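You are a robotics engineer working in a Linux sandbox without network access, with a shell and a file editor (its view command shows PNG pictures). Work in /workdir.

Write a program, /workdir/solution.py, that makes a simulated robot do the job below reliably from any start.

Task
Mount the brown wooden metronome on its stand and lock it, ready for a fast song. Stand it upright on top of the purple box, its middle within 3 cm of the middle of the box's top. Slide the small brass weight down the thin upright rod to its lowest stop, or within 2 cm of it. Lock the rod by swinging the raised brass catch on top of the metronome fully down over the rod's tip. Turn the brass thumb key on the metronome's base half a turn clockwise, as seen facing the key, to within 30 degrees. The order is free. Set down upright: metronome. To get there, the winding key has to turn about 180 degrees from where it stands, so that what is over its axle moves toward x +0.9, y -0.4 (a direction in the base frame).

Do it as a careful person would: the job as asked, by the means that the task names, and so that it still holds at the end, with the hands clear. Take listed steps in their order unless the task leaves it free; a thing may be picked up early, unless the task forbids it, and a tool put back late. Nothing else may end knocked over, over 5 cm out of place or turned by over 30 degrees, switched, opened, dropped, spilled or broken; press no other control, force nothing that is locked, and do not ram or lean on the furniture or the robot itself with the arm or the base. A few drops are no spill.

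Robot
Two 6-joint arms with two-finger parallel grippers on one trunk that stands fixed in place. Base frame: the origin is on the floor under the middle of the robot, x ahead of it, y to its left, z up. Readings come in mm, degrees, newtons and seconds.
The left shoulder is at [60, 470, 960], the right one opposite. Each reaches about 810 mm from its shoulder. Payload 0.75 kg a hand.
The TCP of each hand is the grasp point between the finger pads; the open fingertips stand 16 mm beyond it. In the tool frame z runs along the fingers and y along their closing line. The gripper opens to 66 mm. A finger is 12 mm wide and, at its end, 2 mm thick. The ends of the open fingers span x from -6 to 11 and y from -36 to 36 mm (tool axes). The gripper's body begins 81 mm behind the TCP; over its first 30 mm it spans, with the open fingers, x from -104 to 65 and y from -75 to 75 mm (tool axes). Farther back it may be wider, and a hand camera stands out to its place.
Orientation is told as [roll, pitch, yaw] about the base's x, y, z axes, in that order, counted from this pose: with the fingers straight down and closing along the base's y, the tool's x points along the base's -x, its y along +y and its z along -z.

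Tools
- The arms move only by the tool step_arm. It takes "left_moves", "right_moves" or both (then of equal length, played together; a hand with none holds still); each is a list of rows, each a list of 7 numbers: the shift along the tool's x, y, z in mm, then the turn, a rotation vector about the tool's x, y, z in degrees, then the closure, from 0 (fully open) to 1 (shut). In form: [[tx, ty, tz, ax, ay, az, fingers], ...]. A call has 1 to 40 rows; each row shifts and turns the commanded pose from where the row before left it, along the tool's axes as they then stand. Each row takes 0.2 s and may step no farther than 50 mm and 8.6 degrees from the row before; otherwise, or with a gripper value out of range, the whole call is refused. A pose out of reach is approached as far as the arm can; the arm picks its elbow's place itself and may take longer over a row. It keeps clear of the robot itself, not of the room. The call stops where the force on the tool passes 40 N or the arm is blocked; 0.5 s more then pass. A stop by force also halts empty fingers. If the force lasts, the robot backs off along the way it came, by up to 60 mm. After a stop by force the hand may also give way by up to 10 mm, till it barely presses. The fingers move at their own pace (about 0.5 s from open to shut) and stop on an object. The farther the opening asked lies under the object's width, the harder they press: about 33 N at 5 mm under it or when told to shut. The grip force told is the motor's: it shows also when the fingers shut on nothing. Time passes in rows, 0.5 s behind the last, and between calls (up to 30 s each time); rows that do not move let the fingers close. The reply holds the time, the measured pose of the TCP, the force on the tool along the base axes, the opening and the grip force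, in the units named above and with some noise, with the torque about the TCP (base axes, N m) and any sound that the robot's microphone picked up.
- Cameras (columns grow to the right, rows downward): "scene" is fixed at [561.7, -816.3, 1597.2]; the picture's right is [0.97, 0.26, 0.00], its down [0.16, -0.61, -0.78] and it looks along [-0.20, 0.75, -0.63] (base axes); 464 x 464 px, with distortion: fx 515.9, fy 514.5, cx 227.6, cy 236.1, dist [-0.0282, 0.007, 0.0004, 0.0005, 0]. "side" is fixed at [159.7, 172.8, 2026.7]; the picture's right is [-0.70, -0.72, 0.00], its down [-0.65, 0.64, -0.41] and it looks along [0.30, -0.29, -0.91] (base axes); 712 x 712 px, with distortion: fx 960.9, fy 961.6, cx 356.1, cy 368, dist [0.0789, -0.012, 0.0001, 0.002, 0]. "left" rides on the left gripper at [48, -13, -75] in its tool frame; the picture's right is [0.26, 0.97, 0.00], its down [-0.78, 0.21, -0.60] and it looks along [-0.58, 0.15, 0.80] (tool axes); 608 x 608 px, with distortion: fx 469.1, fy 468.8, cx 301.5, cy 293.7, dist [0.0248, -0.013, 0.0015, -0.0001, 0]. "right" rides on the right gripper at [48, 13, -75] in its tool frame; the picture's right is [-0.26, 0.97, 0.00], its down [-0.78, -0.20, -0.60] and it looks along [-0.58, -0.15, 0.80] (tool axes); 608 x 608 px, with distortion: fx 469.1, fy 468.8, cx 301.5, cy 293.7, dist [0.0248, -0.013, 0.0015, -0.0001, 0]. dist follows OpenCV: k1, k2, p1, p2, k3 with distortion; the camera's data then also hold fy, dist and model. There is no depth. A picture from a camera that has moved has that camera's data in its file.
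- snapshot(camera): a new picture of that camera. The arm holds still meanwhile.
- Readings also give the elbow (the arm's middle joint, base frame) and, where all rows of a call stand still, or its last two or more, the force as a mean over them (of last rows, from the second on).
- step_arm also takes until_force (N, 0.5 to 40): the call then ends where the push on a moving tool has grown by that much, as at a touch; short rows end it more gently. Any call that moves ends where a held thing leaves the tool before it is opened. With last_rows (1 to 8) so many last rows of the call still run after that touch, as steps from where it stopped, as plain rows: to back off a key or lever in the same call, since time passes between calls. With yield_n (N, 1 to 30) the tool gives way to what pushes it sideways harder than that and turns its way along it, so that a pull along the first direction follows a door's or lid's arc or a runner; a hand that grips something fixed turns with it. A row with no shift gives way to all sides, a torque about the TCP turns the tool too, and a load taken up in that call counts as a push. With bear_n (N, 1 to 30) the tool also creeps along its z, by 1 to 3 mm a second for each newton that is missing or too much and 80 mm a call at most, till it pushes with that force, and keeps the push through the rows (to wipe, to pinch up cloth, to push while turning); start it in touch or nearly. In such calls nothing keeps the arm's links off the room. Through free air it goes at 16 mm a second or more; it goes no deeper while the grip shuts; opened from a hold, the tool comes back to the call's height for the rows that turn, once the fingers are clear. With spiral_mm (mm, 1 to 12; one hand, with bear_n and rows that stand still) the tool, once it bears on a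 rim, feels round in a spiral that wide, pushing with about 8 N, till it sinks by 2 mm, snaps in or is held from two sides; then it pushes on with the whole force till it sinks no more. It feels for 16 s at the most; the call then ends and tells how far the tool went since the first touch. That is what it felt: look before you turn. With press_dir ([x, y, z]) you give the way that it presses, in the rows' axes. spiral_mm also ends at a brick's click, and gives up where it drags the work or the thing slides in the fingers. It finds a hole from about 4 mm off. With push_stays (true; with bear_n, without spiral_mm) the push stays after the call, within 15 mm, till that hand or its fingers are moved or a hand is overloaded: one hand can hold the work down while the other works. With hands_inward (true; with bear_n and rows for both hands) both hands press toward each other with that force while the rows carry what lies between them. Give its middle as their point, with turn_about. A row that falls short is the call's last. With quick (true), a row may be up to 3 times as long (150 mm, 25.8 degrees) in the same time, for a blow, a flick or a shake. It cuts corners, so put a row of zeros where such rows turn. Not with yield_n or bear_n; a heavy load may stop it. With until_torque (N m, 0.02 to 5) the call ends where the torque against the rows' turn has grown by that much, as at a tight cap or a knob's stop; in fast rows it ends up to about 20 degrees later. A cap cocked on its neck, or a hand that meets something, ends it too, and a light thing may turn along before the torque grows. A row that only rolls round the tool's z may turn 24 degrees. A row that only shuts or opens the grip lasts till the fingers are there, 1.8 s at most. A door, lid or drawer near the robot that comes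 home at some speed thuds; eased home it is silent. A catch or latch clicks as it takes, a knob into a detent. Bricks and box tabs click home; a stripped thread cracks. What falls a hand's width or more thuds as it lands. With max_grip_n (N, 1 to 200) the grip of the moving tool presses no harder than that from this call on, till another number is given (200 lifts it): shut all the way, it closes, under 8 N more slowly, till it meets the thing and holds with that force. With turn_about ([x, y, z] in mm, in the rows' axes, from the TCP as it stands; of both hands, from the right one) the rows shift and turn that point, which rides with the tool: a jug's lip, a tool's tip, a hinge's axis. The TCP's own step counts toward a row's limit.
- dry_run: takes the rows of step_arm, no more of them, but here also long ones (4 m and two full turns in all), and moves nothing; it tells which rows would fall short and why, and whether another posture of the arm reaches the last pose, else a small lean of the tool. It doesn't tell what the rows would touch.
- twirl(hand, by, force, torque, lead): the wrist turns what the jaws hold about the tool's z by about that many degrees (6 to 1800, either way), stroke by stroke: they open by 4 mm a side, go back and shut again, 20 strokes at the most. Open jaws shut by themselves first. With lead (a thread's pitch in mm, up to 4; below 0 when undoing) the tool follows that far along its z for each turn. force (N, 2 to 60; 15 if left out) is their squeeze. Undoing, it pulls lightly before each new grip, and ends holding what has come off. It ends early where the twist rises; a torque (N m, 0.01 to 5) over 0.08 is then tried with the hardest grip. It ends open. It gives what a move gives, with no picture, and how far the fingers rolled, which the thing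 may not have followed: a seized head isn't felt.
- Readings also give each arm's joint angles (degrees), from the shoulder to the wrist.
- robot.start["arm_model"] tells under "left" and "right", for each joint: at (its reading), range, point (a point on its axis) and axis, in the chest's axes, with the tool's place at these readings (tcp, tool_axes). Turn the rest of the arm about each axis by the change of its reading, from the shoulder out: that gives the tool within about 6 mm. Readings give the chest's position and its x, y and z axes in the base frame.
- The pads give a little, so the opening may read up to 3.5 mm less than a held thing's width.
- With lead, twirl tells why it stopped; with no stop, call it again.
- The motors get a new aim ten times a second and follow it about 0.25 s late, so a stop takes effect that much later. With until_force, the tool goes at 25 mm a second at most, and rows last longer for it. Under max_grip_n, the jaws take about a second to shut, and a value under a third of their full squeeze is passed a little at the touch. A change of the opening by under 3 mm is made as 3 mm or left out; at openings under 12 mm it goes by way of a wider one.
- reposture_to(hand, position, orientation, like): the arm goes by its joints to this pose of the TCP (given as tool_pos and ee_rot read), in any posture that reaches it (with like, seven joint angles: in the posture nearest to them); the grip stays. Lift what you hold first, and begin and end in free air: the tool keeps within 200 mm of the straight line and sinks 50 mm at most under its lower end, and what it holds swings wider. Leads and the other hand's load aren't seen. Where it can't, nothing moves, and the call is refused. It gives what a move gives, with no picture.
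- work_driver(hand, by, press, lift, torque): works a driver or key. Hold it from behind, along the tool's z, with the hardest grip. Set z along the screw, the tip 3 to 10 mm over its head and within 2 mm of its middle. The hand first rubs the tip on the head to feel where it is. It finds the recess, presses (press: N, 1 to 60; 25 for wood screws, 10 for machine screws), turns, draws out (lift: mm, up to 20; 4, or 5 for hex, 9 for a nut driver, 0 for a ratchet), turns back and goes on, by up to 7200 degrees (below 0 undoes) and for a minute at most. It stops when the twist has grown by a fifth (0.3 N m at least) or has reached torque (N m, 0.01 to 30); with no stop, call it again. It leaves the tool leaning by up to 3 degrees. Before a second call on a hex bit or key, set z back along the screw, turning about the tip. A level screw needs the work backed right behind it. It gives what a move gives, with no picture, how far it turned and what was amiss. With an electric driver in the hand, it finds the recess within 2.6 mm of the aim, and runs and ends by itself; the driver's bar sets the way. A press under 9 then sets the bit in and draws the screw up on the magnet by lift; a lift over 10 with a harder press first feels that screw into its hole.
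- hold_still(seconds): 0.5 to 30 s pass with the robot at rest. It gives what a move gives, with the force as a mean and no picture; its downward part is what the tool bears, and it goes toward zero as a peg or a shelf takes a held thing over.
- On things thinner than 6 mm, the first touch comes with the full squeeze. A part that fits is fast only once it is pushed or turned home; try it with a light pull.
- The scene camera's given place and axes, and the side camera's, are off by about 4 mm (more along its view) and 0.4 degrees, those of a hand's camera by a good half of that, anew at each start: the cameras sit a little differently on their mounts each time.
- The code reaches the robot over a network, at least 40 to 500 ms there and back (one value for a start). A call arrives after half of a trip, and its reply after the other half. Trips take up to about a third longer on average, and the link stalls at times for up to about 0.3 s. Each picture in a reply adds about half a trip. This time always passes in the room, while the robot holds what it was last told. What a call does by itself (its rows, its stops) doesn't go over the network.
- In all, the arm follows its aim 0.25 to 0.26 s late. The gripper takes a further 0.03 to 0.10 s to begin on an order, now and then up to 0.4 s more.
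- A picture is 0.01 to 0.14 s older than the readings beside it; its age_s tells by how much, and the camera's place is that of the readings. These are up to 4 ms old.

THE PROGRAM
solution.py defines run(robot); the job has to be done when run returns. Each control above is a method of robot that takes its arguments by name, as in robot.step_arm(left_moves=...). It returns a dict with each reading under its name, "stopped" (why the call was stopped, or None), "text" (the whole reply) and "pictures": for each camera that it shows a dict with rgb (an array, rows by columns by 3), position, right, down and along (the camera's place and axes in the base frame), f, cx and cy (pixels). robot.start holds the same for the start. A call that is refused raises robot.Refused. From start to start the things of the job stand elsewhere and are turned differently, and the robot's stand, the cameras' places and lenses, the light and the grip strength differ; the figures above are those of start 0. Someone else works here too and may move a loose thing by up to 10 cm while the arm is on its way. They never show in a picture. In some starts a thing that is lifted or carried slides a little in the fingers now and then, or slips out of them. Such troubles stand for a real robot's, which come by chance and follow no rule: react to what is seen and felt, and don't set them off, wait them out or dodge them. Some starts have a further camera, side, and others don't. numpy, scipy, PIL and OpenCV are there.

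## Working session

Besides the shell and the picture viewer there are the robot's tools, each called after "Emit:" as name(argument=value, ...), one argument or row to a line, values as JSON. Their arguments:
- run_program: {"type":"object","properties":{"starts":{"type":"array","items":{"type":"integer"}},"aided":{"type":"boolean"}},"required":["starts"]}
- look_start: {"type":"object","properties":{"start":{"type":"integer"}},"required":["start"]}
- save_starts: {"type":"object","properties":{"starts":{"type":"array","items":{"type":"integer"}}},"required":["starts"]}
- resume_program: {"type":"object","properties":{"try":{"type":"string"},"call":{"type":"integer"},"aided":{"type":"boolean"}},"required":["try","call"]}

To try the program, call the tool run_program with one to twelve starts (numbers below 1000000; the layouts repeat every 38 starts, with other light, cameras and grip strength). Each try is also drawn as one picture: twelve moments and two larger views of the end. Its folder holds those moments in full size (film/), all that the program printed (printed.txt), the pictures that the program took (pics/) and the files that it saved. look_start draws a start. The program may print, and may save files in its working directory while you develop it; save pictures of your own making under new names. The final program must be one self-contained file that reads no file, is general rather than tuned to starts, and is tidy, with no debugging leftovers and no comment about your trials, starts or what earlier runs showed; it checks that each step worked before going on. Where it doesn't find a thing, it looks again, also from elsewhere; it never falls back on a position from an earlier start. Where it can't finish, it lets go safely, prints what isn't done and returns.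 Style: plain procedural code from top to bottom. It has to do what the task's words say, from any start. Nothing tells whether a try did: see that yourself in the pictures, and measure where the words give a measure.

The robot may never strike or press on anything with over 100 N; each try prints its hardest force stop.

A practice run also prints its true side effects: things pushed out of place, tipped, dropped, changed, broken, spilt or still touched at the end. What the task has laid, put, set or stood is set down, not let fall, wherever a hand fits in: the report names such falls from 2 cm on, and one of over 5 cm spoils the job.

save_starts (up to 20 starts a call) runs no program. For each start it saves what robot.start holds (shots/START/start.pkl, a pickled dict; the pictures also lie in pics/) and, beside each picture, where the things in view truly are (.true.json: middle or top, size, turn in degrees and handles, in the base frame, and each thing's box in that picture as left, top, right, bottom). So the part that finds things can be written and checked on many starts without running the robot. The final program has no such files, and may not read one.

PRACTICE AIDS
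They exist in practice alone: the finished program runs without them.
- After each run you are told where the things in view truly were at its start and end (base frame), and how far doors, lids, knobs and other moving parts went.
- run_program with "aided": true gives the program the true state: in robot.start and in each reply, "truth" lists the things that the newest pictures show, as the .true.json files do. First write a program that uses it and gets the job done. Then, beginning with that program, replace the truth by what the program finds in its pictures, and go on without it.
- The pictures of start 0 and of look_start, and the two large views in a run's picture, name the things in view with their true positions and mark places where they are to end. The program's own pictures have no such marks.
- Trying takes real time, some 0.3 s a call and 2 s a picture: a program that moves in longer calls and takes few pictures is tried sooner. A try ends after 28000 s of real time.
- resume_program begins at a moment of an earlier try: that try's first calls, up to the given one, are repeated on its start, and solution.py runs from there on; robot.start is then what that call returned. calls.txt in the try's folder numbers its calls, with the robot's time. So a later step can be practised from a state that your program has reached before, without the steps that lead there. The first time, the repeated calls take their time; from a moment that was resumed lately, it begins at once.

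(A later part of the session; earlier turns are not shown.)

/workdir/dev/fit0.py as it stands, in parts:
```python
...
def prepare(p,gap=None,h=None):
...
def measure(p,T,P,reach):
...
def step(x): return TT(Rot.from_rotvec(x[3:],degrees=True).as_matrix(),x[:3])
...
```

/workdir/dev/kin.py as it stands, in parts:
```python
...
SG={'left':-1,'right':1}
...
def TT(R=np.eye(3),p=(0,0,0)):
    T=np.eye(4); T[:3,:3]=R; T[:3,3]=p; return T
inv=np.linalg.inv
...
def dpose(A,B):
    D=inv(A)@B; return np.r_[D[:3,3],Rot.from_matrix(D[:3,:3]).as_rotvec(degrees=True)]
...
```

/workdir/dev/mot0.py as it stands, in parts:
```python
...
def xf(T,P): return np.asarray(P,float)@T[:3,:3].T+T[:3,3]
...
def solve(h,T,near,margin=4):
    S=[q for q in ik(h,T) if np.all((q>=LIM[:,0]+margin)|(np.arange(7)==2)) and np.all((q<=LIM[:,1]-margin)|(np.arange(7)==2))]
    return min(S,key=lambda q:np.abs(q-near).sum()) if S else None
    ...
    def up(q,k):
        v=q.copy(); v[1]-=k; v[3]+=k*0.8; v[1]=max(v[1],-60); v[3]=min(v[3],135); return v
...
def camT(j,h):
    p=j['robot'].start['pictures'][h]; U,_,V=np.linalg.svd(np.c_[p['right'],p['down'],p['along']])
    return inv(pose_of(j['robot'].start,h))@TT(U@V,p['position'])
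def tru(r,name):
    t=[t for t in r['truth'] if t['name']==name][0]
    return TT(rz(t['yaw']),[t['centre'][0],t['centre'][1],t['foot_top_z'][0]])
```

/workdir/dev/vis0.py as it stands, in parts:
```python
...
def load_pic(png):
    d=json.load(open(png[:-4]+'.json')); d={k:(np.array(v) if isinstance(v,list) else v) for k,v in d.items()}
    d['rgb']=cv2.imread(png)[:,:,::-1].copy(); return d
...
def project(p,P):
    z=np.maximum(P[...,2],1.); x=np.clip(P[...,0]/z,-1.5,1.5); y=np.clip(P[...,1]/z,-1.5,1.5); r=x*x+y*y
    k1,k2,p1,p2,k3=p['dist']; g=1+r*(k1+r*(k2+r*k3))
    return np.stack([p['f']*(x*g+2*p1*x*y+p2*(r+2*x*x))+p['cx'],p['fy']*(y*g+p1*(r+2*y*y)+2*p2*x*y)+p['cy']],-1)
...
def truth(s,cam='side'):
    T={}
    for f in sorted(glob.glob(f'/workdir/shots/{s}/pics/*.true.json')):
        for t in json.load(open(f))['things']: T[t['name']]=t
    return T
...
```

View /workdir/pics/t.png

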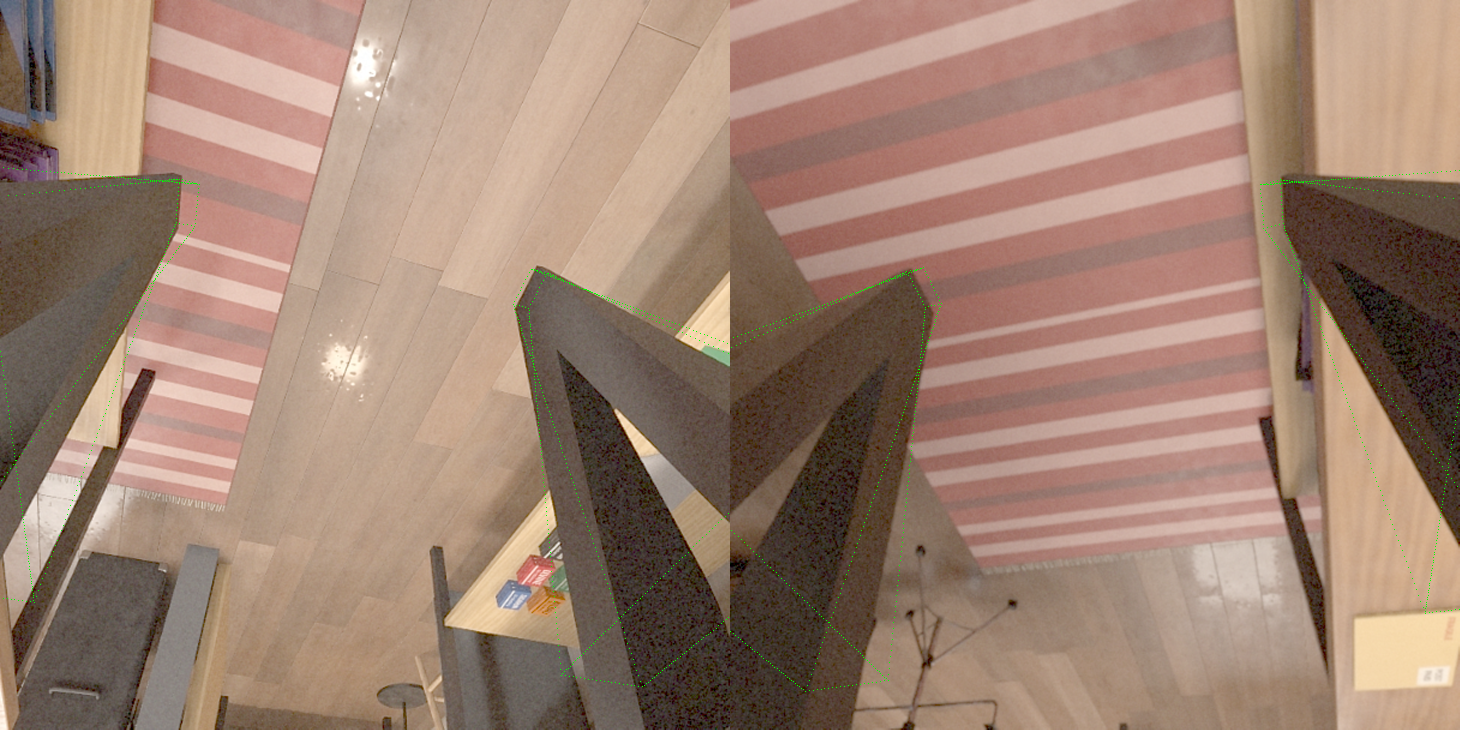

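```bash
cd /workdir/dev && cat > t6.py <<'E'
from fit0 import *
F=dict(xa=-3.5,xb=8.5,t0=1.5,xc=-18,xd=26,t1=12,yi=0,y1=2,z=16)
def segs(F,gap=66):
    S=[]
    for s in(-1,1):
        P=lambda x,y,z:(x,s*(gap/2+y),z)
        S+=[(P(F['xa'],F['yi'],F['z']),P(F['xb'],F['yi'],F['z'])),(P(F['xa'],F['yi'],F['z']),P(F['xc'],F['y1'],-35)),(P(F['xb'],F['t0'],F['z']),P(F['xd'],F['t1'],-35))]
    S=np.array(S); out=[]
    for k,(a,b) in enumerate(S):
        n=3 if k%3==0 else 12
        out+=[(a+(b-a)*(i+.1)/n,a+(b-a)*(i+.9)/n) for i in range(n)]
    return np.array(out)
pics=[]
for s in range(38):
  for h in SG:
    p=prepare(load_pic(f'../shots/{s}/pics/000_{h}.png'))
    if s>1: del p['rgb']
    pics.append(p)
Cm={h:TT(np.array([[-.256*s,-.7757,-.5769],[.9667,-.2054*s,-.1528*s],[0,-.5967,.8024]]),[47.55,12.6*s,-74.55+.5*s]) for h,s in SG.items()}
T0=[inv(Cm[h]) for s in range(38) for h in SG]; Ts=list(T0)
sig=np.array([1.5,1.5,1.5,.2,.2,.2])
keys=['xa','xb','t0','xc','xd','t1','yi','y1']
for reach in (25,25,18,18,12,12,8,8,5,5,4,3,3):
    P=segs(F); dV=[(segs(dict(F,**{k:F[k]+.1}))-P).mean(1) for k in keys]
    H=np.eye(len(keys))*3; g=np.zeros(len(keys)); S=[]; Q=[]; E=[]
    for p,T,Tz in zip(pics,Ts,T0):
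        c,n,e,w,Ln=measure(p,T,P,reach); mid=P.mean(1); u0=project(p,xf(T,mid))
        J=np.stack([((project(p,xf(T@step(d*.1),mid))-u0)*n).sum(1)/.1 for d in np.eye(6)],1)
        K=np.stack([((project(p,xf(T,mid+d))-u0)*n).sum(1)/.1 for d in dV],1)
        W=w**3*Ln/20/(1+(e/(.5*reach))**2)**2; x0=dpose(Tz,T)
        A=J.T@(W[:,None]*J)+np.diag(sig**-2); B=J.T@(W[:,None]*K); b=J.T@(W*e)-x0/sig**2
        H+=K.T@(W[:,None]*K)-B.T@np.linalg.solve(A,B); g+=K.T@(W*e)-B.T@np.linalg.solve(A,b); S.append((A,B,b)); Q.append((w*Ln*np.exp(-e*e/3)).sum()/Ln.sum()); E.append(np.where(w>.5,e,np.nan))
    d=np.linalg.solve(H,g)
    for k,x in zip(keys,d): F[k]+=x
    Ts=[T@step(np.linalg.solve(A,b-B@d)) for T,(A,B,b) in zip(Ts,S)]
print({k:round(float(v),2) for k,v in F.items()},np.round(Q,2))
import warnings; warnings.simplefilter('ignore')
print(np.nanmedian(E[0::2],0).round(1),np.nanmedian(E[1::2],0).round(1))
X=np.array([dpose(a,b) for a,b in zip(T0,Ts)]); print(X[0::2].mean(0).round(2),X[1::2].mean(0).round(2),X.std(0).round(2),abs(X).max(0).round(1))
ims=[]
for i in (2,3):
    im=(255*(pics[i]['rgb'][:,:,::-1]/255.)**.5).astype(np.uint8)
    for a,b in project(pics[i],xf(Ts[i],segs(F))).round().astype(int): cv2.line(im,tuple(a),tuple(b),(0,255,0))
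    ims.append(im)
cv2.imwrite('../pics/t.png',np.hstack(ims))
E
python3 t6.py
```

```text
{'xa': -1.26, 'xb': 8.03, 't0': 3.0, 'xc': -19.72, 'xd': 18.69, 't1': 23.96, 'yi': -0.36, 'y1': 4.75, 'z': 16.0} [0.98 0.89 0.99 0.89 0.95 0.69 0.97 0.91 0.97 0.89 0.96 0.93 0.95 0.99
 0.93 0.96 0.99 0.95 0.96 0.98 0.96 0.93 0.99 0.97 0.99 0.94 0.98 0.93
 0.96 0.93 0.98 0.96 0.98 0.96 0.98 0.9  0.96 0.93 0.95 0.6  0.99 0.91
 0.96 0.59 0.97 0.93 0.98 0.95 0.97 0.91 0.69 0.9  0.95 0.95 0.99 0.94
 0.98 0.88 0.97 0.9  0.99 0.89 0.97 0.84 0.96 0.91 0.62 0.9  0.95 0.94
 0.98 0.91 0.49 0.93 0.95 0.95]
[ 0.1  0.  -0.1  0.1  0.1  0.1  0.1  0.1  0.1  0.   0.  -0.  -0.  -0.
 -0.  -0.  -0.  -0.   0.   0.1  0.   0.1  nan  nan  nan  nan  nan  0.1
  0.   0.  -0.  -0.  -0.  -0.1 -0.   0.   0.   0.1  0.  -0.1 -0.1 -0.1
  0.1  0.1  0.1  0.1 -0.   0.   0.   nan  nan  nan  nan  nan] [-0.1 -0.  -0.  -0.   0.   0.  -0.  -0.1 -0.1  0.   0.   0.  -0.  -0.1
  0.   0.   0.1  0.1  0.1  0.1  0.2  0.1  nan  nan  nan  nan  nan -0.2
 -0.1  0.   0.1  0.1  0.   0.  -0.   0.  -0.1 -0.  -0.1 -0.1 -0.1 -0.1
 -0.1  0.1  0.1  0.1  0.1  0.2 -0.1  nan  nan  nan  nan  nan]
[ 0.04 -0.02 -0.53  0.01 -0.    0.05] [-0.05 -0.14  0.27  0.04  0.    0.01] [1.87 1.06 2.47 0.11 0.06 0.14] [5.6 2.6 6.6 0.3 0.2 0.6]
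```

View /workdir/pics/t.png

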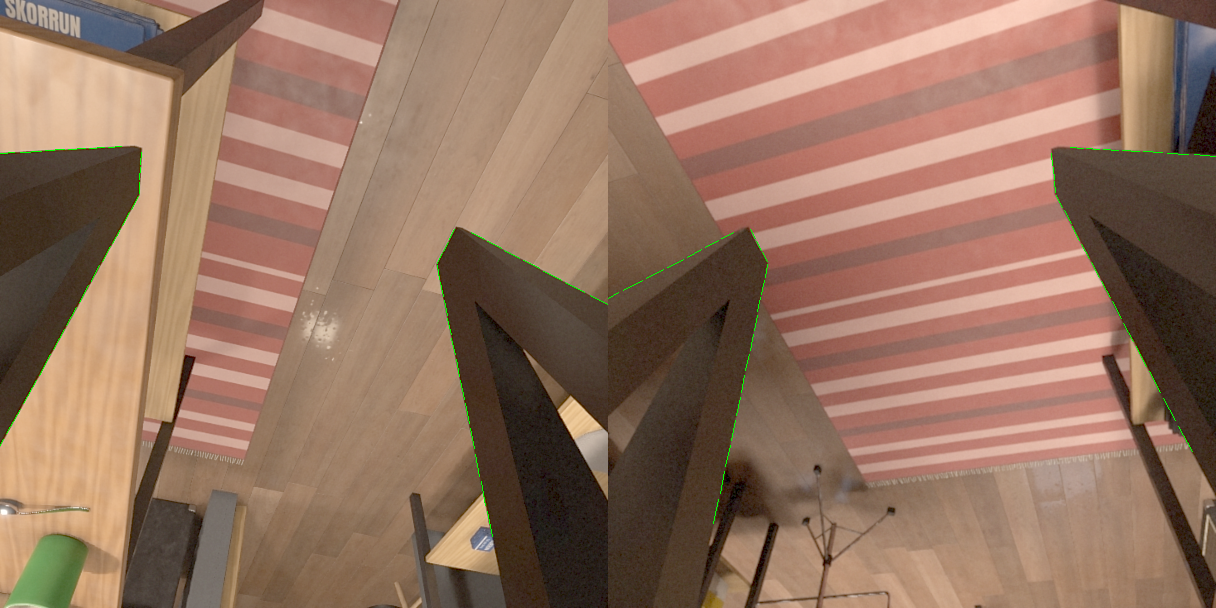

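```bash
mkdir -p /workdir/src && cd /workdir/src && cat > a_geom.py <<'E'
"""Set the metronome's weight, catch and key, and stand it on the purple box.

Lengths are in mm and angles in degrees; poses are 4x4 matrices. The metronome's frame has its origin
in the middle of its underside, x to the right as one faces the rod, y into the case and z up.
"""
import math

import cv2
import numpy as np
from numpy.linalg import inv, norm
from scipy.spatial.transform import Rotation

HANDS = ("left", "right")
MIRROR = {"left": -1, "right": 1}
TABLE_Z = 880.0
BOX_SIZE = (95.0, 150.0, 65.0)
WEIGHT_LOWEST = 108.0
CATCH_HINGE = (0.0, -9.5, 223.0)
KEY_AXLE = (25.0, 0.0, 30.0)


# ---------------------------------------------------------------- poses

def turn(axis, angle):
    """Pose turned about the axis "x", "y" or "z"."""
    i, j = {"x": (1, 2), "y": (2, 0), "z": (0, 1)}[axis]
    pose = np.eye(4)
    pose[i, i] = pose[j, j] = math.cos(math.radians(angle))
    pose[j, i] = math.sin(math.radians(angle))
    pose[i, j] = -pose[j, i]
    return pose


def shift(x, y, z):
    pose = np.eye(4)
    pose[:3, 3] = x, y, z
    return pose


def stepped(step):
    """Pose from a shift and a rotation vector."""
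    pose = shift(*step[:3])
    pose[:3, :3] = cv2.Rodrigues(np.radians(np.asarray(step[3:], float)))[0]
    return pose


def step_between(a, b):
    """The shift and rotation vector that lead from pose a to pose b, in a's axes."""
    d = inv(a) @ b
    return np.r_[d[:3, 3], Rotation.from_matrix(d[:3, :3]).as_rotvec(degrees=True)]


def carried(pose, points):
    return np.asarray(points, float) @ pose[:3, :3].T + pose[:3, 3]


def wrap(angle, period=360):
    return (angle + period / 2) % period - period / 2


def standing(x, y, z, yaw):
    return shift(x, y, z) @ turn("z", yaw)


def yaw_of(pose):
    return math.degrees(math.atan2(pose[1, 0], pose[0, 0]))


def tilt_of(pose):
    return math.degrees(math.acos(min(1.0, max(-1.0, pose[2, 2]))))


def level_distance(a, b):
    return norm(a[:2, 3] - b[:2, 3])


def between(a, b, mm, deg):
    """Poses along the straight way from a (left out) to b, at most mm and deg apart."""
    step = step_between(a, b)
    count = max(1, math.ceil(norm(step[:3]) / mm), math.ceil(norm(step[3:]) / deg))
    return [a @ stepped(step * (i + 1) / count) for i in range(count)]

E
cat > c_vision.py <<'E'

# ---------------------------------------------------------------- shapes

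BLOCK_EDGES = np.array([(a, a | b) for a in range(8) for b in (1, 2, 4) if not a & b])
BLOCK_FACES = np.array([(0, 4, 2), (1, 3, 5), (0, 1, 4), (2, 6, 3), (0, 2, 1), (4, 5, 6)])
FINGER_HULL = [(-4, -1, 17), (10, -1, 17), (-4, 4, 17), (10, 4, 17), (-25, 2, -48), (-25, 20, -48),
               (22, 28, -48), (26, 2, -48)]
FINGER_OUTLINE = [((-1.26, -0.36, 16), (8.03, -0.36, 16)), ((-1.26, -0.36, 16), (-19.72, 4.75, -35)),
                  ((8.03, 3.0, 16), (18.69, 23.96, -35))]


def block(x, y, z, top_x=None):
    """The corners of a block, which tapers to top_x if that is given."""
    return np.array([((top_x if k and top_x else x)[i], y[j], z[k])
                     for k in (0, 1) for j in (0, 1) for i in (0, 1)], float)


def metronome_parts(weight=153.0, catch=80.0, key=0.0, rod=0.0):
    """The blocks of the metronome, for a height of the weight and angles of catch, key and rod."""
    swing = shift(0, 0, 55) @ turn("y", rod) @ shift(0, 0, -55)
    hinge = shift(*CATCH_HINGE) @ turn("x", -catch)
    return {
        "base": block((-54.5, 54.5), (-44.3, 44.3), (0, 59.8)),
        "tower": block((-49.3, 49.3), (-14.4, 39.7), (59.8, 220.3), (-14.6, 14.6)),
        "scale": block((-11.4, 11.4), (-15.0, -13), (74.4, 206.8)),
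        "rod": carried(swing, block((-2.2, 2.2), (-27.5, -26), (61, 218))),
        "weight": carried(swing, block((-9.3, 9.3), (-33.7, -22.5), (weight - 8.3, weight + 7.7))),
        "key": carried(shift(*KEY_AXLE) @ turn("y", key), block((-13.5, 13.5), (-72.5, -57), (-2.7, 2.7))),
        "catch": carried(hinge, block((-8.2, 8.2), (-36, 0), (-1, 1))),
        "left prong": carried(hinge, block((-7.5, -3.8), (-24.5, -13), (-15, -1))),
        "right prong": carried(hinge, block((3.8, 7.5), (-24.5, -13), (-15, -1))),
    }


def box_parts():
    x, y, z = BOX_SIZE
    return {"box": block((-x / 2, x / 2), (-y / 2, y / 2), (0, z))}


def shape(parts, names=None):
    """The edges of the named parts, and the face planes of all parts, which may hide them."""
    solids = np.array(list(parts.values()))
    corner = solids[:, BLOCK_FACES]
    normal = np.cross(corner[:, :, 1] - corner[:, :, 0], corner[:, :, 2] - corner[:, :, 0])
    normal /= norm(normal, axis=2, keepdims=True)
    blocks = np.array([parts[name] for name in names or parts])
    return {"blocks": blocks, "edges": blocks[:, BLOCK_EDGES].reshape(-1, 2, 3), "normal": normal,
            "offset": (normal * corner[:, :, 0]).sum(2)}


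def hidden(model, points, eye):
    """Which points the model's solids hide from the eye."""
    if "normal" not in model:
        return np.zeros(len(points), bool)
    depth = np.einsum("sfk,pk->psf", model["normal"], points) - model["offset"] + 0.3
    rate = np.einsum("sfk,pk->psf", model["normal"], eye - points)
    cross = -depth / np.where(abs(rate) < 1e-9, 1e-9, rate)
    return (np.where(rate < 0, cross, 0).max(2) < np.where(rate >= 0, cross, 1).min(2)).any(1)


# ---------------------------------------------------------------- pictures

def camera_pose(picture):
    u, _, v = np.linalg.svd(np.c_[picture["right"], picture["down"], picture["along"]])
    pose = shift(*picture["position"])
    pose[:3, :3] = u @ v
    return pose


def prepared(picture, eye):
    """A picture with its gradients; eye is the camera's pose in the frame in which poses are wanted."""
    smooth = cv2.GaussianBlur(np.asarray(picture["rgb"], np.float32), (0, 0), 1.0)
    logs = np.log(smooth + 12)
    free = np.zeros(smooth.shape[:2], np.uint8)
    free[4:-4, 4:-4] = 1
    return {"rgb": smooth, "gx": cv2.Sobel(logs, -1, 1, 0) / 8, "gy": cv2.Sobel(logs, -1, 0, 1) / 8,
            "free": free, "eye": eye, "from_base": inv(eye), "maps": {},
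            "focal": np.array([picture["f"], picture.get("fy", picture["f"])]),
            "centre": np.array([picture["cx"], picture["cy"]]), "dist": picture.get("dist", np.zeros(5))}


def pixels(view, pose, points):
    p = carried(view["from_base"] @ pose, points)
    xy = np.clip(p[..., :2] / np.maximum(p[..., 2:], 1), -20, 20)
    x, y = np.moveaxis(np.clip(xy, -0.8, 0.8), -1, 0)
    k1, k2, p1, p2, k3 = view["dist"]
    r = x * x + y * y
    bend = np.stack([2 * p1 * x * y + p2 * (r + 2 * x * x), p1 * (r + 2 * y * y) + 2 * p2 * x * y], -1)
    return (xy * (1 + r * (k1 + r * (k2 + r * k3)))[..., None] + bend) * view["focal"] + view["centre"]


def ground_point(view, pixel, z):
    """Where the ray through a pixel meets the height z."""
    flat = cv2.undistortPoints(((pixel - view["centre"]) / view["focal"]).reshape(1, 1, 2), np.eye(3),
                               np.asarray(view["dist"], float)).ravel()
    ray, origin = view["eye"][:3, :3] @ np.r_[flat, 1], view["eye"][:3, 3]
    return origin + ray * (z - origin[2]) / min(ray[2], -1e-3)


def read(image, places):
    places = places.astype(np.float32)
    return cv2.remap(image, places[..., 0], places[..., 1], cv2.INTER_LINEAR)


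def silhouette(view, pose, blocks):
    mask = np.zeros_like(view["free"])
    for corners in blocks:
        cv2.fillConvexPoly(mask, cv2.convexHull(pixels(view, pose, corners).round().astype(np.int32)), 1)
    return mask


def ignore(view, pose, blocks, margin):
    """Leave what these blocks cover out of all fits."""
    view["free"] &= 1 - cv2.dilate(silhouette(view, pose, blocks), np.ones((2 * margin + 1,) * 2))
    view["maps"] = {}


def purple(view):
    r, g, b = np.moveaxis(view["rgb"], 2, 0)
    return (b > 1.22 * g + 4) & (r > 1.05 * g) & (b > 0.72 * r)


def wooden(view):
    r, g, b = np.moveaxis(view["rgb"], 2, 0)
    return (r > 1.12 * g) & (g > 0.92 * b) & (r > 1.25 * b)


# ---------------------------------------------------------------- fitting a shape to a picture's edges

def edge_pieces(view, pose, model, length):
    """The model's visible edges, cut into pieces of about that many pixels."""
    edges = model["edges"]
    ends = pixels(view, pose, edges)
    span = np.minimum(norm(ends[:, 1] - ends[:, 0], axis=1), 1500)
    count = np.where(span < length / 4, 0, np.maximum(1, np.round(span / length))).astype(int)
    edge = np.repeat(np.arange(len(edges)), count)
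    index = np.arange(len(edge)) - np.repeat(np.cumsum(count) - count, count)
    share = np.c_[index + 0.1, index + 0.9] / count[edge, None]
    pieces = edges[edge, :1] + share[..., None] * (edges[edge, 1:] - edges[edge, :1])
    eye = (inv(pose) @ view["eye"])[:3, 3]
    return pieces[~hidden(model, pieces.reshape(-1, 3), eye).reshape(-1, 2).any(1)]


def edge_maps(view, shrink, pad):
    """For twelve directions, how clearly an edge of that direction passes near each pixel."""
    if (shrink, pad) not in view["maps"]:
        gx, gy, free = (cv2.resize(view[name], None, fx=1 / shrink, fy=1 / shrink, interpolation=cv2.INTER_AREA)
                        for name in ("gx", "gy", "free"))
        xx, yy, xy = (gx * gx).mean(2), (gy * gy).mean(2), (gx * gy).mean(2)
        maps = []
        for angle in np.arange(12) * math.pi / 6:
            match = np.maximum(0, ((xx - yy) * math.cos(angle) + 2 * xy * math.sin(angle)) / (xx + yy + 1e-9))
            clear = cv2.dilate(match ** 3 * (xx + yy) / (xx + yy + 0.025 ** 2), np.ones((3, 3)))
            clear = cv2.GaussianBlur(clear, (0, 0), 1.0)
            clear = np.where(free > 0, clear - cv2.blur(clear, (25, 25)), 0.05)
            maps.append(np.pad(clear, pad, constant_values=0.05).astype(np.float32))
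        view["maps"][shrink, pad] = maps
    return view["maps"][shrink, pad]


def best_slide(view, pose, model, reach, shrink):
    """Slide the model's outline over the picture: the best score and its shift in pixels."""
    r = int(reach / shrink)
    maps = edge_maps(view, shrink, 2 * r)
    ends = pixels(view, pose, edge_pieces(view, pose, model, 4 * shrink + 2))
    along = ends[:, 1] - ends[:, 0]
    direction = np.round(np.arctan2(along[:, 1], along[:, 0]) / math.pi * 12 + 6).astype(int) % 12
    corner = np.round((ends.mean(1) + 0.5) / shrink - 0.5).astype(int) + r
    length = norm(along, axis=1).astype(np.float32)
    total = np.zeros((2 * r + 1, 2 * r + 1), np.float32)
    for (x, y), d, w in zip(corner, direction, length):
        if 0 <= x < maps[0].shape[1] - 2 * r and 0 <= y < maps[0].shape[0] - 2 * r:
            total += maps[d][y:y + 2 * r + 1, x:x + 2 * r + 1] * w
    y, x = np.unravel_index(total.argmax(), total.shape)
    return total[y, x] / max(length.sum(), 1), np.array([x - r, y - r]) * shrink


def nearest_edges(view, pose, pieces, reach):
    """For each piece: its normal, the distance to the picture's edge, that edge's clearness, the length seen."""
    ends = pixels(view, pose, pieces)
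    along = ends[:, 1] - ends[:, 0]
    length = np.maximum(norm(along, axis=1), 1e-6)
    normal = np.c_[-along[:, 1], along[:, 0]] / length[:, None]
    offsets = np.arange(-reach - 1, reach + 1.1, 0.5)
    line = ends[:, :1] + np.linspace(0, 1, 6)[:, None] * along[:, None]
    grid = (line[:, :, None] + offsets[:, None] * normal[:, None, None]).reshape(len(pieces), -1, 2)
    slope = read(view["gx"], grid) * normal[:, :1, None] + read(view["gy"], grid) * normal[:, 1:, None]
    strength = np.sqrt((slope.reshape(len(pieces), 6, -1, 3).mean(1) ** 2).mean(2))
    clear = strength ** 2 / (strength ** 2 + 0.02 ** 2)
    peak = (strength[:, 1:-1] >= strength[:, :-2]) & (strength[:, 1:-1] > strength[:, 2:])
    merit = peak * (clear * strength ** 0.3)[:, 1:-1] * np.exp(-(offsets[1:-1] / reach) ** 2)
    rows, best = np.arange(len(pieces)), merit.argmax(1) + 1
    before, top, after = (strength[rows, best + i] for i in (-1, 0, 1))
    seen = read(view["free"], ends).min(1) > 0
    found = seen & (merit.max(1) > 0)
    distance = offsets[best] + 0.25 * (before - after) / np.minimum(before - 2 * top + after, -1e-9)
    return normal, np.where(found, distance, 0), clear[rows, best] * found, length * seen


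def refine(view, pose, model, freedom, reaches=(10, 7, 5, 4, 3, 3), length=20):
    """Draw the model onto the picture's edges; freedom is the spread allowed in each of the six axes.

    Returns the pose, the share of the visible outline that lies on edges, and that length in pixels.
    """
    first, stiffness = pose, np.asarray(freedom, float) ** -2
    nudges = [stepped(d) for d in 0.1 * np.eye(6)]
    for reach in reaches:
        pieces = edge_pieces(view, pose, model, length)
        if len(pieces) < 4:
            return {"pose": pose, "share": 0.0, "length": 0.0}
        normal, distance, clear, seen = nearest_edges(view, pose, pieces, reach)
        middle = pieces.mean(1)
        here = pixels(view, pose, middle)
        slope = np.stack([((pixels(view, pose @ n, middle) - here) * normal).sum(1) / 0.1 for n in nudges], 1)
        step, pull = np.zeros(6), stiffness * step_between(first, pose)
        for _ in range(6):
            w = clear * seen / length / (1 + ((distance - slope @ step) / (0.3 * reach)) ** 2) ** 2
            step = np.linalg.solve(slope.T @ (w[:, None] * slope) + np.diag(stiffness), slope.T @ (w * distance) - pull)
        pose = pose @ stepped(step)
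    matched = (seen * clear * np.exp(-((distance - slope @ step) / 1.7) ** 2)).sum()
    return {"pose": pose, "share": matched / max(seen.sum(), 1), "length": matched}


def fit_near(view, guess, model, reach, freedom=(30, 30, 30, 10, 10, 10)):
    """Fit a model whose pose is known only as well as the aim of the hand's camera."""
    middle = carried(view["from_base"] @ guess, model["blocks"].mean((0, 1)))
    ray = middle / norm(middle)
    starts = []
    for roll in (-6, -3, 0, 3, 6) if reach > 50 else (-2, 0, 2):
        for scale in (0.94, 1, 1.06):
            moved = shift(*(middle * scale)) @ stepped(np.r_[0, 0, 0, ray * roll]) @ shift(*-middle)
            score, slide = best_slide(view, view["eye"] @ moved @ view["from_base"] @ guess, model, reach, 4)
            aim = ray / max(ray[2], 0.3) + np.r_[slide / view["focal"], 0]
            swing = stepped(np.r_[0, 0, 0, np.degrees(np.cross(ray, aim / norm(aim)))])
            starts.append((score, view["eye"] @ swing @ moved @ view["from_base"] @ guess))
    starts = [guess] + [pose for _, pose in sorted(starts, key=lambda s: -s[0])[:5]]
    return max((refine(view, pose, model, freedom) for pose in starts), key=lambda f: f["length"] * f["share"])


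def search_table(views, model, colour, z, places, yaws, spread):
    """The best upright pose at height z within spread of one of the places, judged in all the views."""
    top = model["blocks"][..., 2].max()
    starts = []
    for view in views:
        found = []
        reach = spread * view["focal"][0] / norm(view["eye"][:3, 3] - np.r_[np.mean(places, 0), z])
        for x, y in places:
            for yaw in yaws:
                pose = standing(x, y, z, yaw)
                score, slide = best_slide(view, pose, model, reach, 2)
                point = ground_point(view, pixels(view, pose, (0, 0, top / 3)) + slide, z + top / 3)
                found.append((score, standing(point[0], point[1], z, yaw)))
        starts += [pose for _, pose in sorted(found, key=lambda s: -s[0])[:16]]
    best = {"score": 0.0}
    masks = [colour(view) for view in views]
    for pose in starts:
        fits = []
        for view, mask in zip(views, masks):
            fit = refine(view, pose, model, (30, 30, 1.5, 0.2, 0.2, 10), (6, 4, 3, 2, 2), 10)
            inside = (silhouette(view, fit["pose"], model["blocks"]) & view["free"]) > 0
            whole = read(view["free"], pixels(view, fit["pose"], model["blocks"])).mean()
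            score = fit["share"] * min(1, (mask & inside).sum() / (0.6 * inside.sum() + 1)) * min(1, whole / 0.7)
            fits.append((score, fit["pose"]))
        weight = np.array([score for score, _ in fits]) ** 6 + 1e-12
        score = 0.5 * (max(s for s, _ in fits) + np.mean([s for s, _ in fits]))
        if score > best["score"]:
            mean = np.average([p for _, p in fits], 0, weight)
            best = {"score": score, "pose": standing(mean[0, 3], mean[1, 3], z, yaw_of(mean))}
    return best

E
cd ../dev; cat > u.py <<'E'
import sys, pickle, json, glob, time, os
for f in sorted(glob.glob('/workdir/src/[a-d]_*.py')): exec(compile(open(f).read(),f,'exec'))
def load_pic(png):
    d=json.load(open(png[:-4]+'.json')); d={k:(np.array(v) if isinstance(v,list) else v) for k,v in d.items()}
    d['rgb']=cv2.imread(png)[:,:,::-1].copy(); return d
def truth(s):
    T={}
    for f in sorted(glob.glob(f'/workdir/shots/{s}/pics/*.true.json')):
        for t in json.load(open(f))['things']: T[t['name']]=t
    return T
def true_pose(t): return standing(t['centre'][0],t['centre'][1],t['foot_top_z'][0],t['yaw'])
def overlay(view,pose,model,im=None,col=(0,255,0),g=.6):
    if im is None: im=np.ascontiguousarray((255*(np.clip(view['rgb'],0,255)[:,:,::-1]/255.)**g).astype(np.uint8))
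    for a,b in (pixels(view,pose,edge_pieces(view,pose,model,6))*16).round().astype(int): cv2.line(im,tuple(map(int,a)),tuple(map(int,b)),col,1,cv2.LINE_AA,4)
    return im
def sheet(ims,cols,out='/workdir/pics/t.png',sz=None):
    if sz: ims=[cv2.resize(i,(sz,sz),interpolation=cv2.INTER_AREA) for i in ims]
    ims=list(ims)
    while len(ims)%cols: ims.append(np.zeros_like(ims[0]))
    cv2.imwrite(out,np.vstack([np.hstack(ims[i:i+cols]) for i in range(0,len(ims),cols)]))
E
cat > t8.py <<'E'
exec(open('u.py').read())
M=shape(metronome_parts(),['base','tower','scale','key','catch']); B=shape(box_parts())
for s in range(int(sys.argv[1]),38,2):
    T=truth(s); out=f'{s:2d} '
    for cams in (['scene'],['side']):
        V=[]
        for c in cams: p=load_pic(f'../shots/{s}/pics/000_{c}.png'); V.append(prepared(p,camera_pose(p)))
        t=time.time(); b=search_table(V,B,purple,880,[(x,y) for x in(420,660) for y in(-60,160,380)],range(0,180,15),150); t1=time.time()-t
        m=search_table(V,M,wooden,880,[(x,y) for x in(330,550) for y in(-220,0,220)],range(0,360,15),150); t2=time.time()-t-t1
        for f,n,per in((m,'metronome',360),(b,'pedal box',180)):
            d=step_between(true_pose(T[n]),f['pose']); e=norm(d[:2]); a=wrap(d[5],per)
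            out+=f"| {f['score']:.2f} {e:4.0f} {a:4.0f}{'  ' if e<20 and abs(a)<8 else '!!'}"
    print(out,round(t1,1),round(t2,1),flush=True)
E
export OMP_NUM_THREADS=1; (python3 t8.py 0 > o0.txt & python3 t8.py 1 > o1.txt; wait); sort -n o0.txt o1.txt
```

```text
 0 | 0.83    9    1  | 0.85   14    1  | 0.76    6   -0  | 0.90    5    0   0.3 0.6
 1 | 0.79    8   -2  | 0.75    4   -0  | 0.72    4   -0  | 0.90    4   -0   0.3 0.6
 2 | 0.84   11    1  | 0.90   11    0  | 0.82   13   -0  | 0.83   13    0   0.3 0.6
 3 | 0.80   15    2  | 0.87   17    0  | 0.77    5    0  | 0.07    5   -1   0.3 0.5
 4 | 0.83    2   -1  | 0.91    1   -0  | 0.75    1    1  | 0.91    2   -1   0.2 0.6
 5 | 0.80    5   -0  | 0.38    3    0  | 0.80    8   -0  | 0.81    9    0   0.2 0.5
 6 | 0.83   13    1  | 0.86   13   -0  | 0.81    5   -0  | 0.69    4    0   0.3 0.6
 7 | 0.82   11    1  | 0.49   21    2!!| 0.78    6    1  | 0.96    5    0   0.2 0.4
 8 | 0.80    4    0  | 0.82    8    1  | 0.85    8   -1  | 0.72    8    0   0.2 0.4
 9 | 0.82    4   -0  | 0.69    4    1  | 0.77    8   -1  | 0.92    8    0   0.3 0.5
10 | 0.83    5   -0  | 0.82    8   -1  | 0.81    6    1  | 0.94    6   -0   0.3 0.5
11 | 0.75    3    1  | 0.93    5   -1  | 0.78    6    0  | 0.63   25   -0!! 0.3 0.6
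12 | 0.89    5    1  | 0.38    4    0  | 0.80    2   -0  | 0.91    2   -0   0.2 0.5
13 | 0.83    4    1  | 0.94    4    0  | 0.80    3   -0  | 0.87    5   -0   0.2 0.5
14 | 0.76    5    4  | 0.87    6    1  | 0.74    4   -0  | 0.93    1    0   0.2 0.3
15 | 0.77    2   -0  | 0.89    2    0  | 0.86    5   -0  | 0.91    5   -1   0.2 0.4
16 | 0.86   10    1  | 0.83   18   -1  | 0.85    5   -0  | 0.88    6    1   0.3 0.5
17 | 0.85    5    1  | 0.93    6    0  | 0.83    2   -0  | 0.84    3   -0   0.3 0.5
18 | 0.78    8    2  | 0.67    9    0  | 0.81    1   -1  | 0.96    2    0   0.2 0.4
19 | 0.81    6   -1  | 0.90    5   -0  | 0.77    1    0  | 0.16    1   -0   0.3 0.5
20 | 0.79    5   -1  | 0.75    5   -0  | 0.75    4   -1  | 0.87    6   -1   0.2 0.3
21 | 0.78    3   -1  | 0.89    2   -0  | 0.81    4    0  | 0.92    3   -0   0.2 0.6
22 | 0.82    1    0  | 0.90    5   -1  | 0.81    1   -0  | 0.92    1   -0   0.3 0.5
23 | 0.79   11   -2  | 0.36    9    1  | 0.81    6    0  | 0.94    5    0   0.2 0.4
24 | 0.80   10    0  | 0.89    6   -1  | 0.79    6   -0  | 0.90    4   -1   0.2 0.3
25 | 0.78   12    0  | 0.77   15   -0  | 0.87    2    1  | 0.76    2   -0   0.2 0.3
26 | 0.81    2   -0  | 0.47    5    0  | 0.83    1   -0  | 0.90    3    0   0.3 0.7
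27 | 0.82    6    4  | 0.83    5   -0  | 0.81    3    0  | 0.91    3   -0   0.2 0.6
28 | 0.82    8   -1  | 0.67   13   -2  | 0.82    4    0  | 0.89    6    0   0.2 0.5
29 | 0.83   15   -1  | 0.80    8   -0  | 0.81    5    1  | 0.97    4   -1   0.2 0.5
30 | 0.85    6   -0  | 0.89    7    0  | 0.82    6   -1  | 0.93    5    1   0.2 0.4
31 | 0.80    9   -2  | 0.95    7   -0  | 0.81    5   -0  | 0.91    6   -1   0.2 0.5
32 | 0.74    4   -1  | 0.88    1   -1  | 0.69    1    0  | 0.43    1   -0   0.3 0.5
33 | 0.65    1   -1  | 0.50   13    0  | 0.82    1    1  | 0.49    1   -0   0.2 0.3
34 | 0.75   12    0  | 0.92   12   -0  | 0.81    1   -1  | 0.93    2    0   0.2 0.3
35 | 0.71    4   -3  | 0.46    1   -1  | 0.85    6   -1  | 0.66    6   -1   0.2 0.3
36 | 0.83    6   -1  | 0.89    6    1  | 0.85    5   -0  | 0.87    6    0   0.2 0.5
37 | 0.81    5   -2  | 0.21    6    0  | 0.80    4    0  | 0.80    4   -0   0.2 0.5
```

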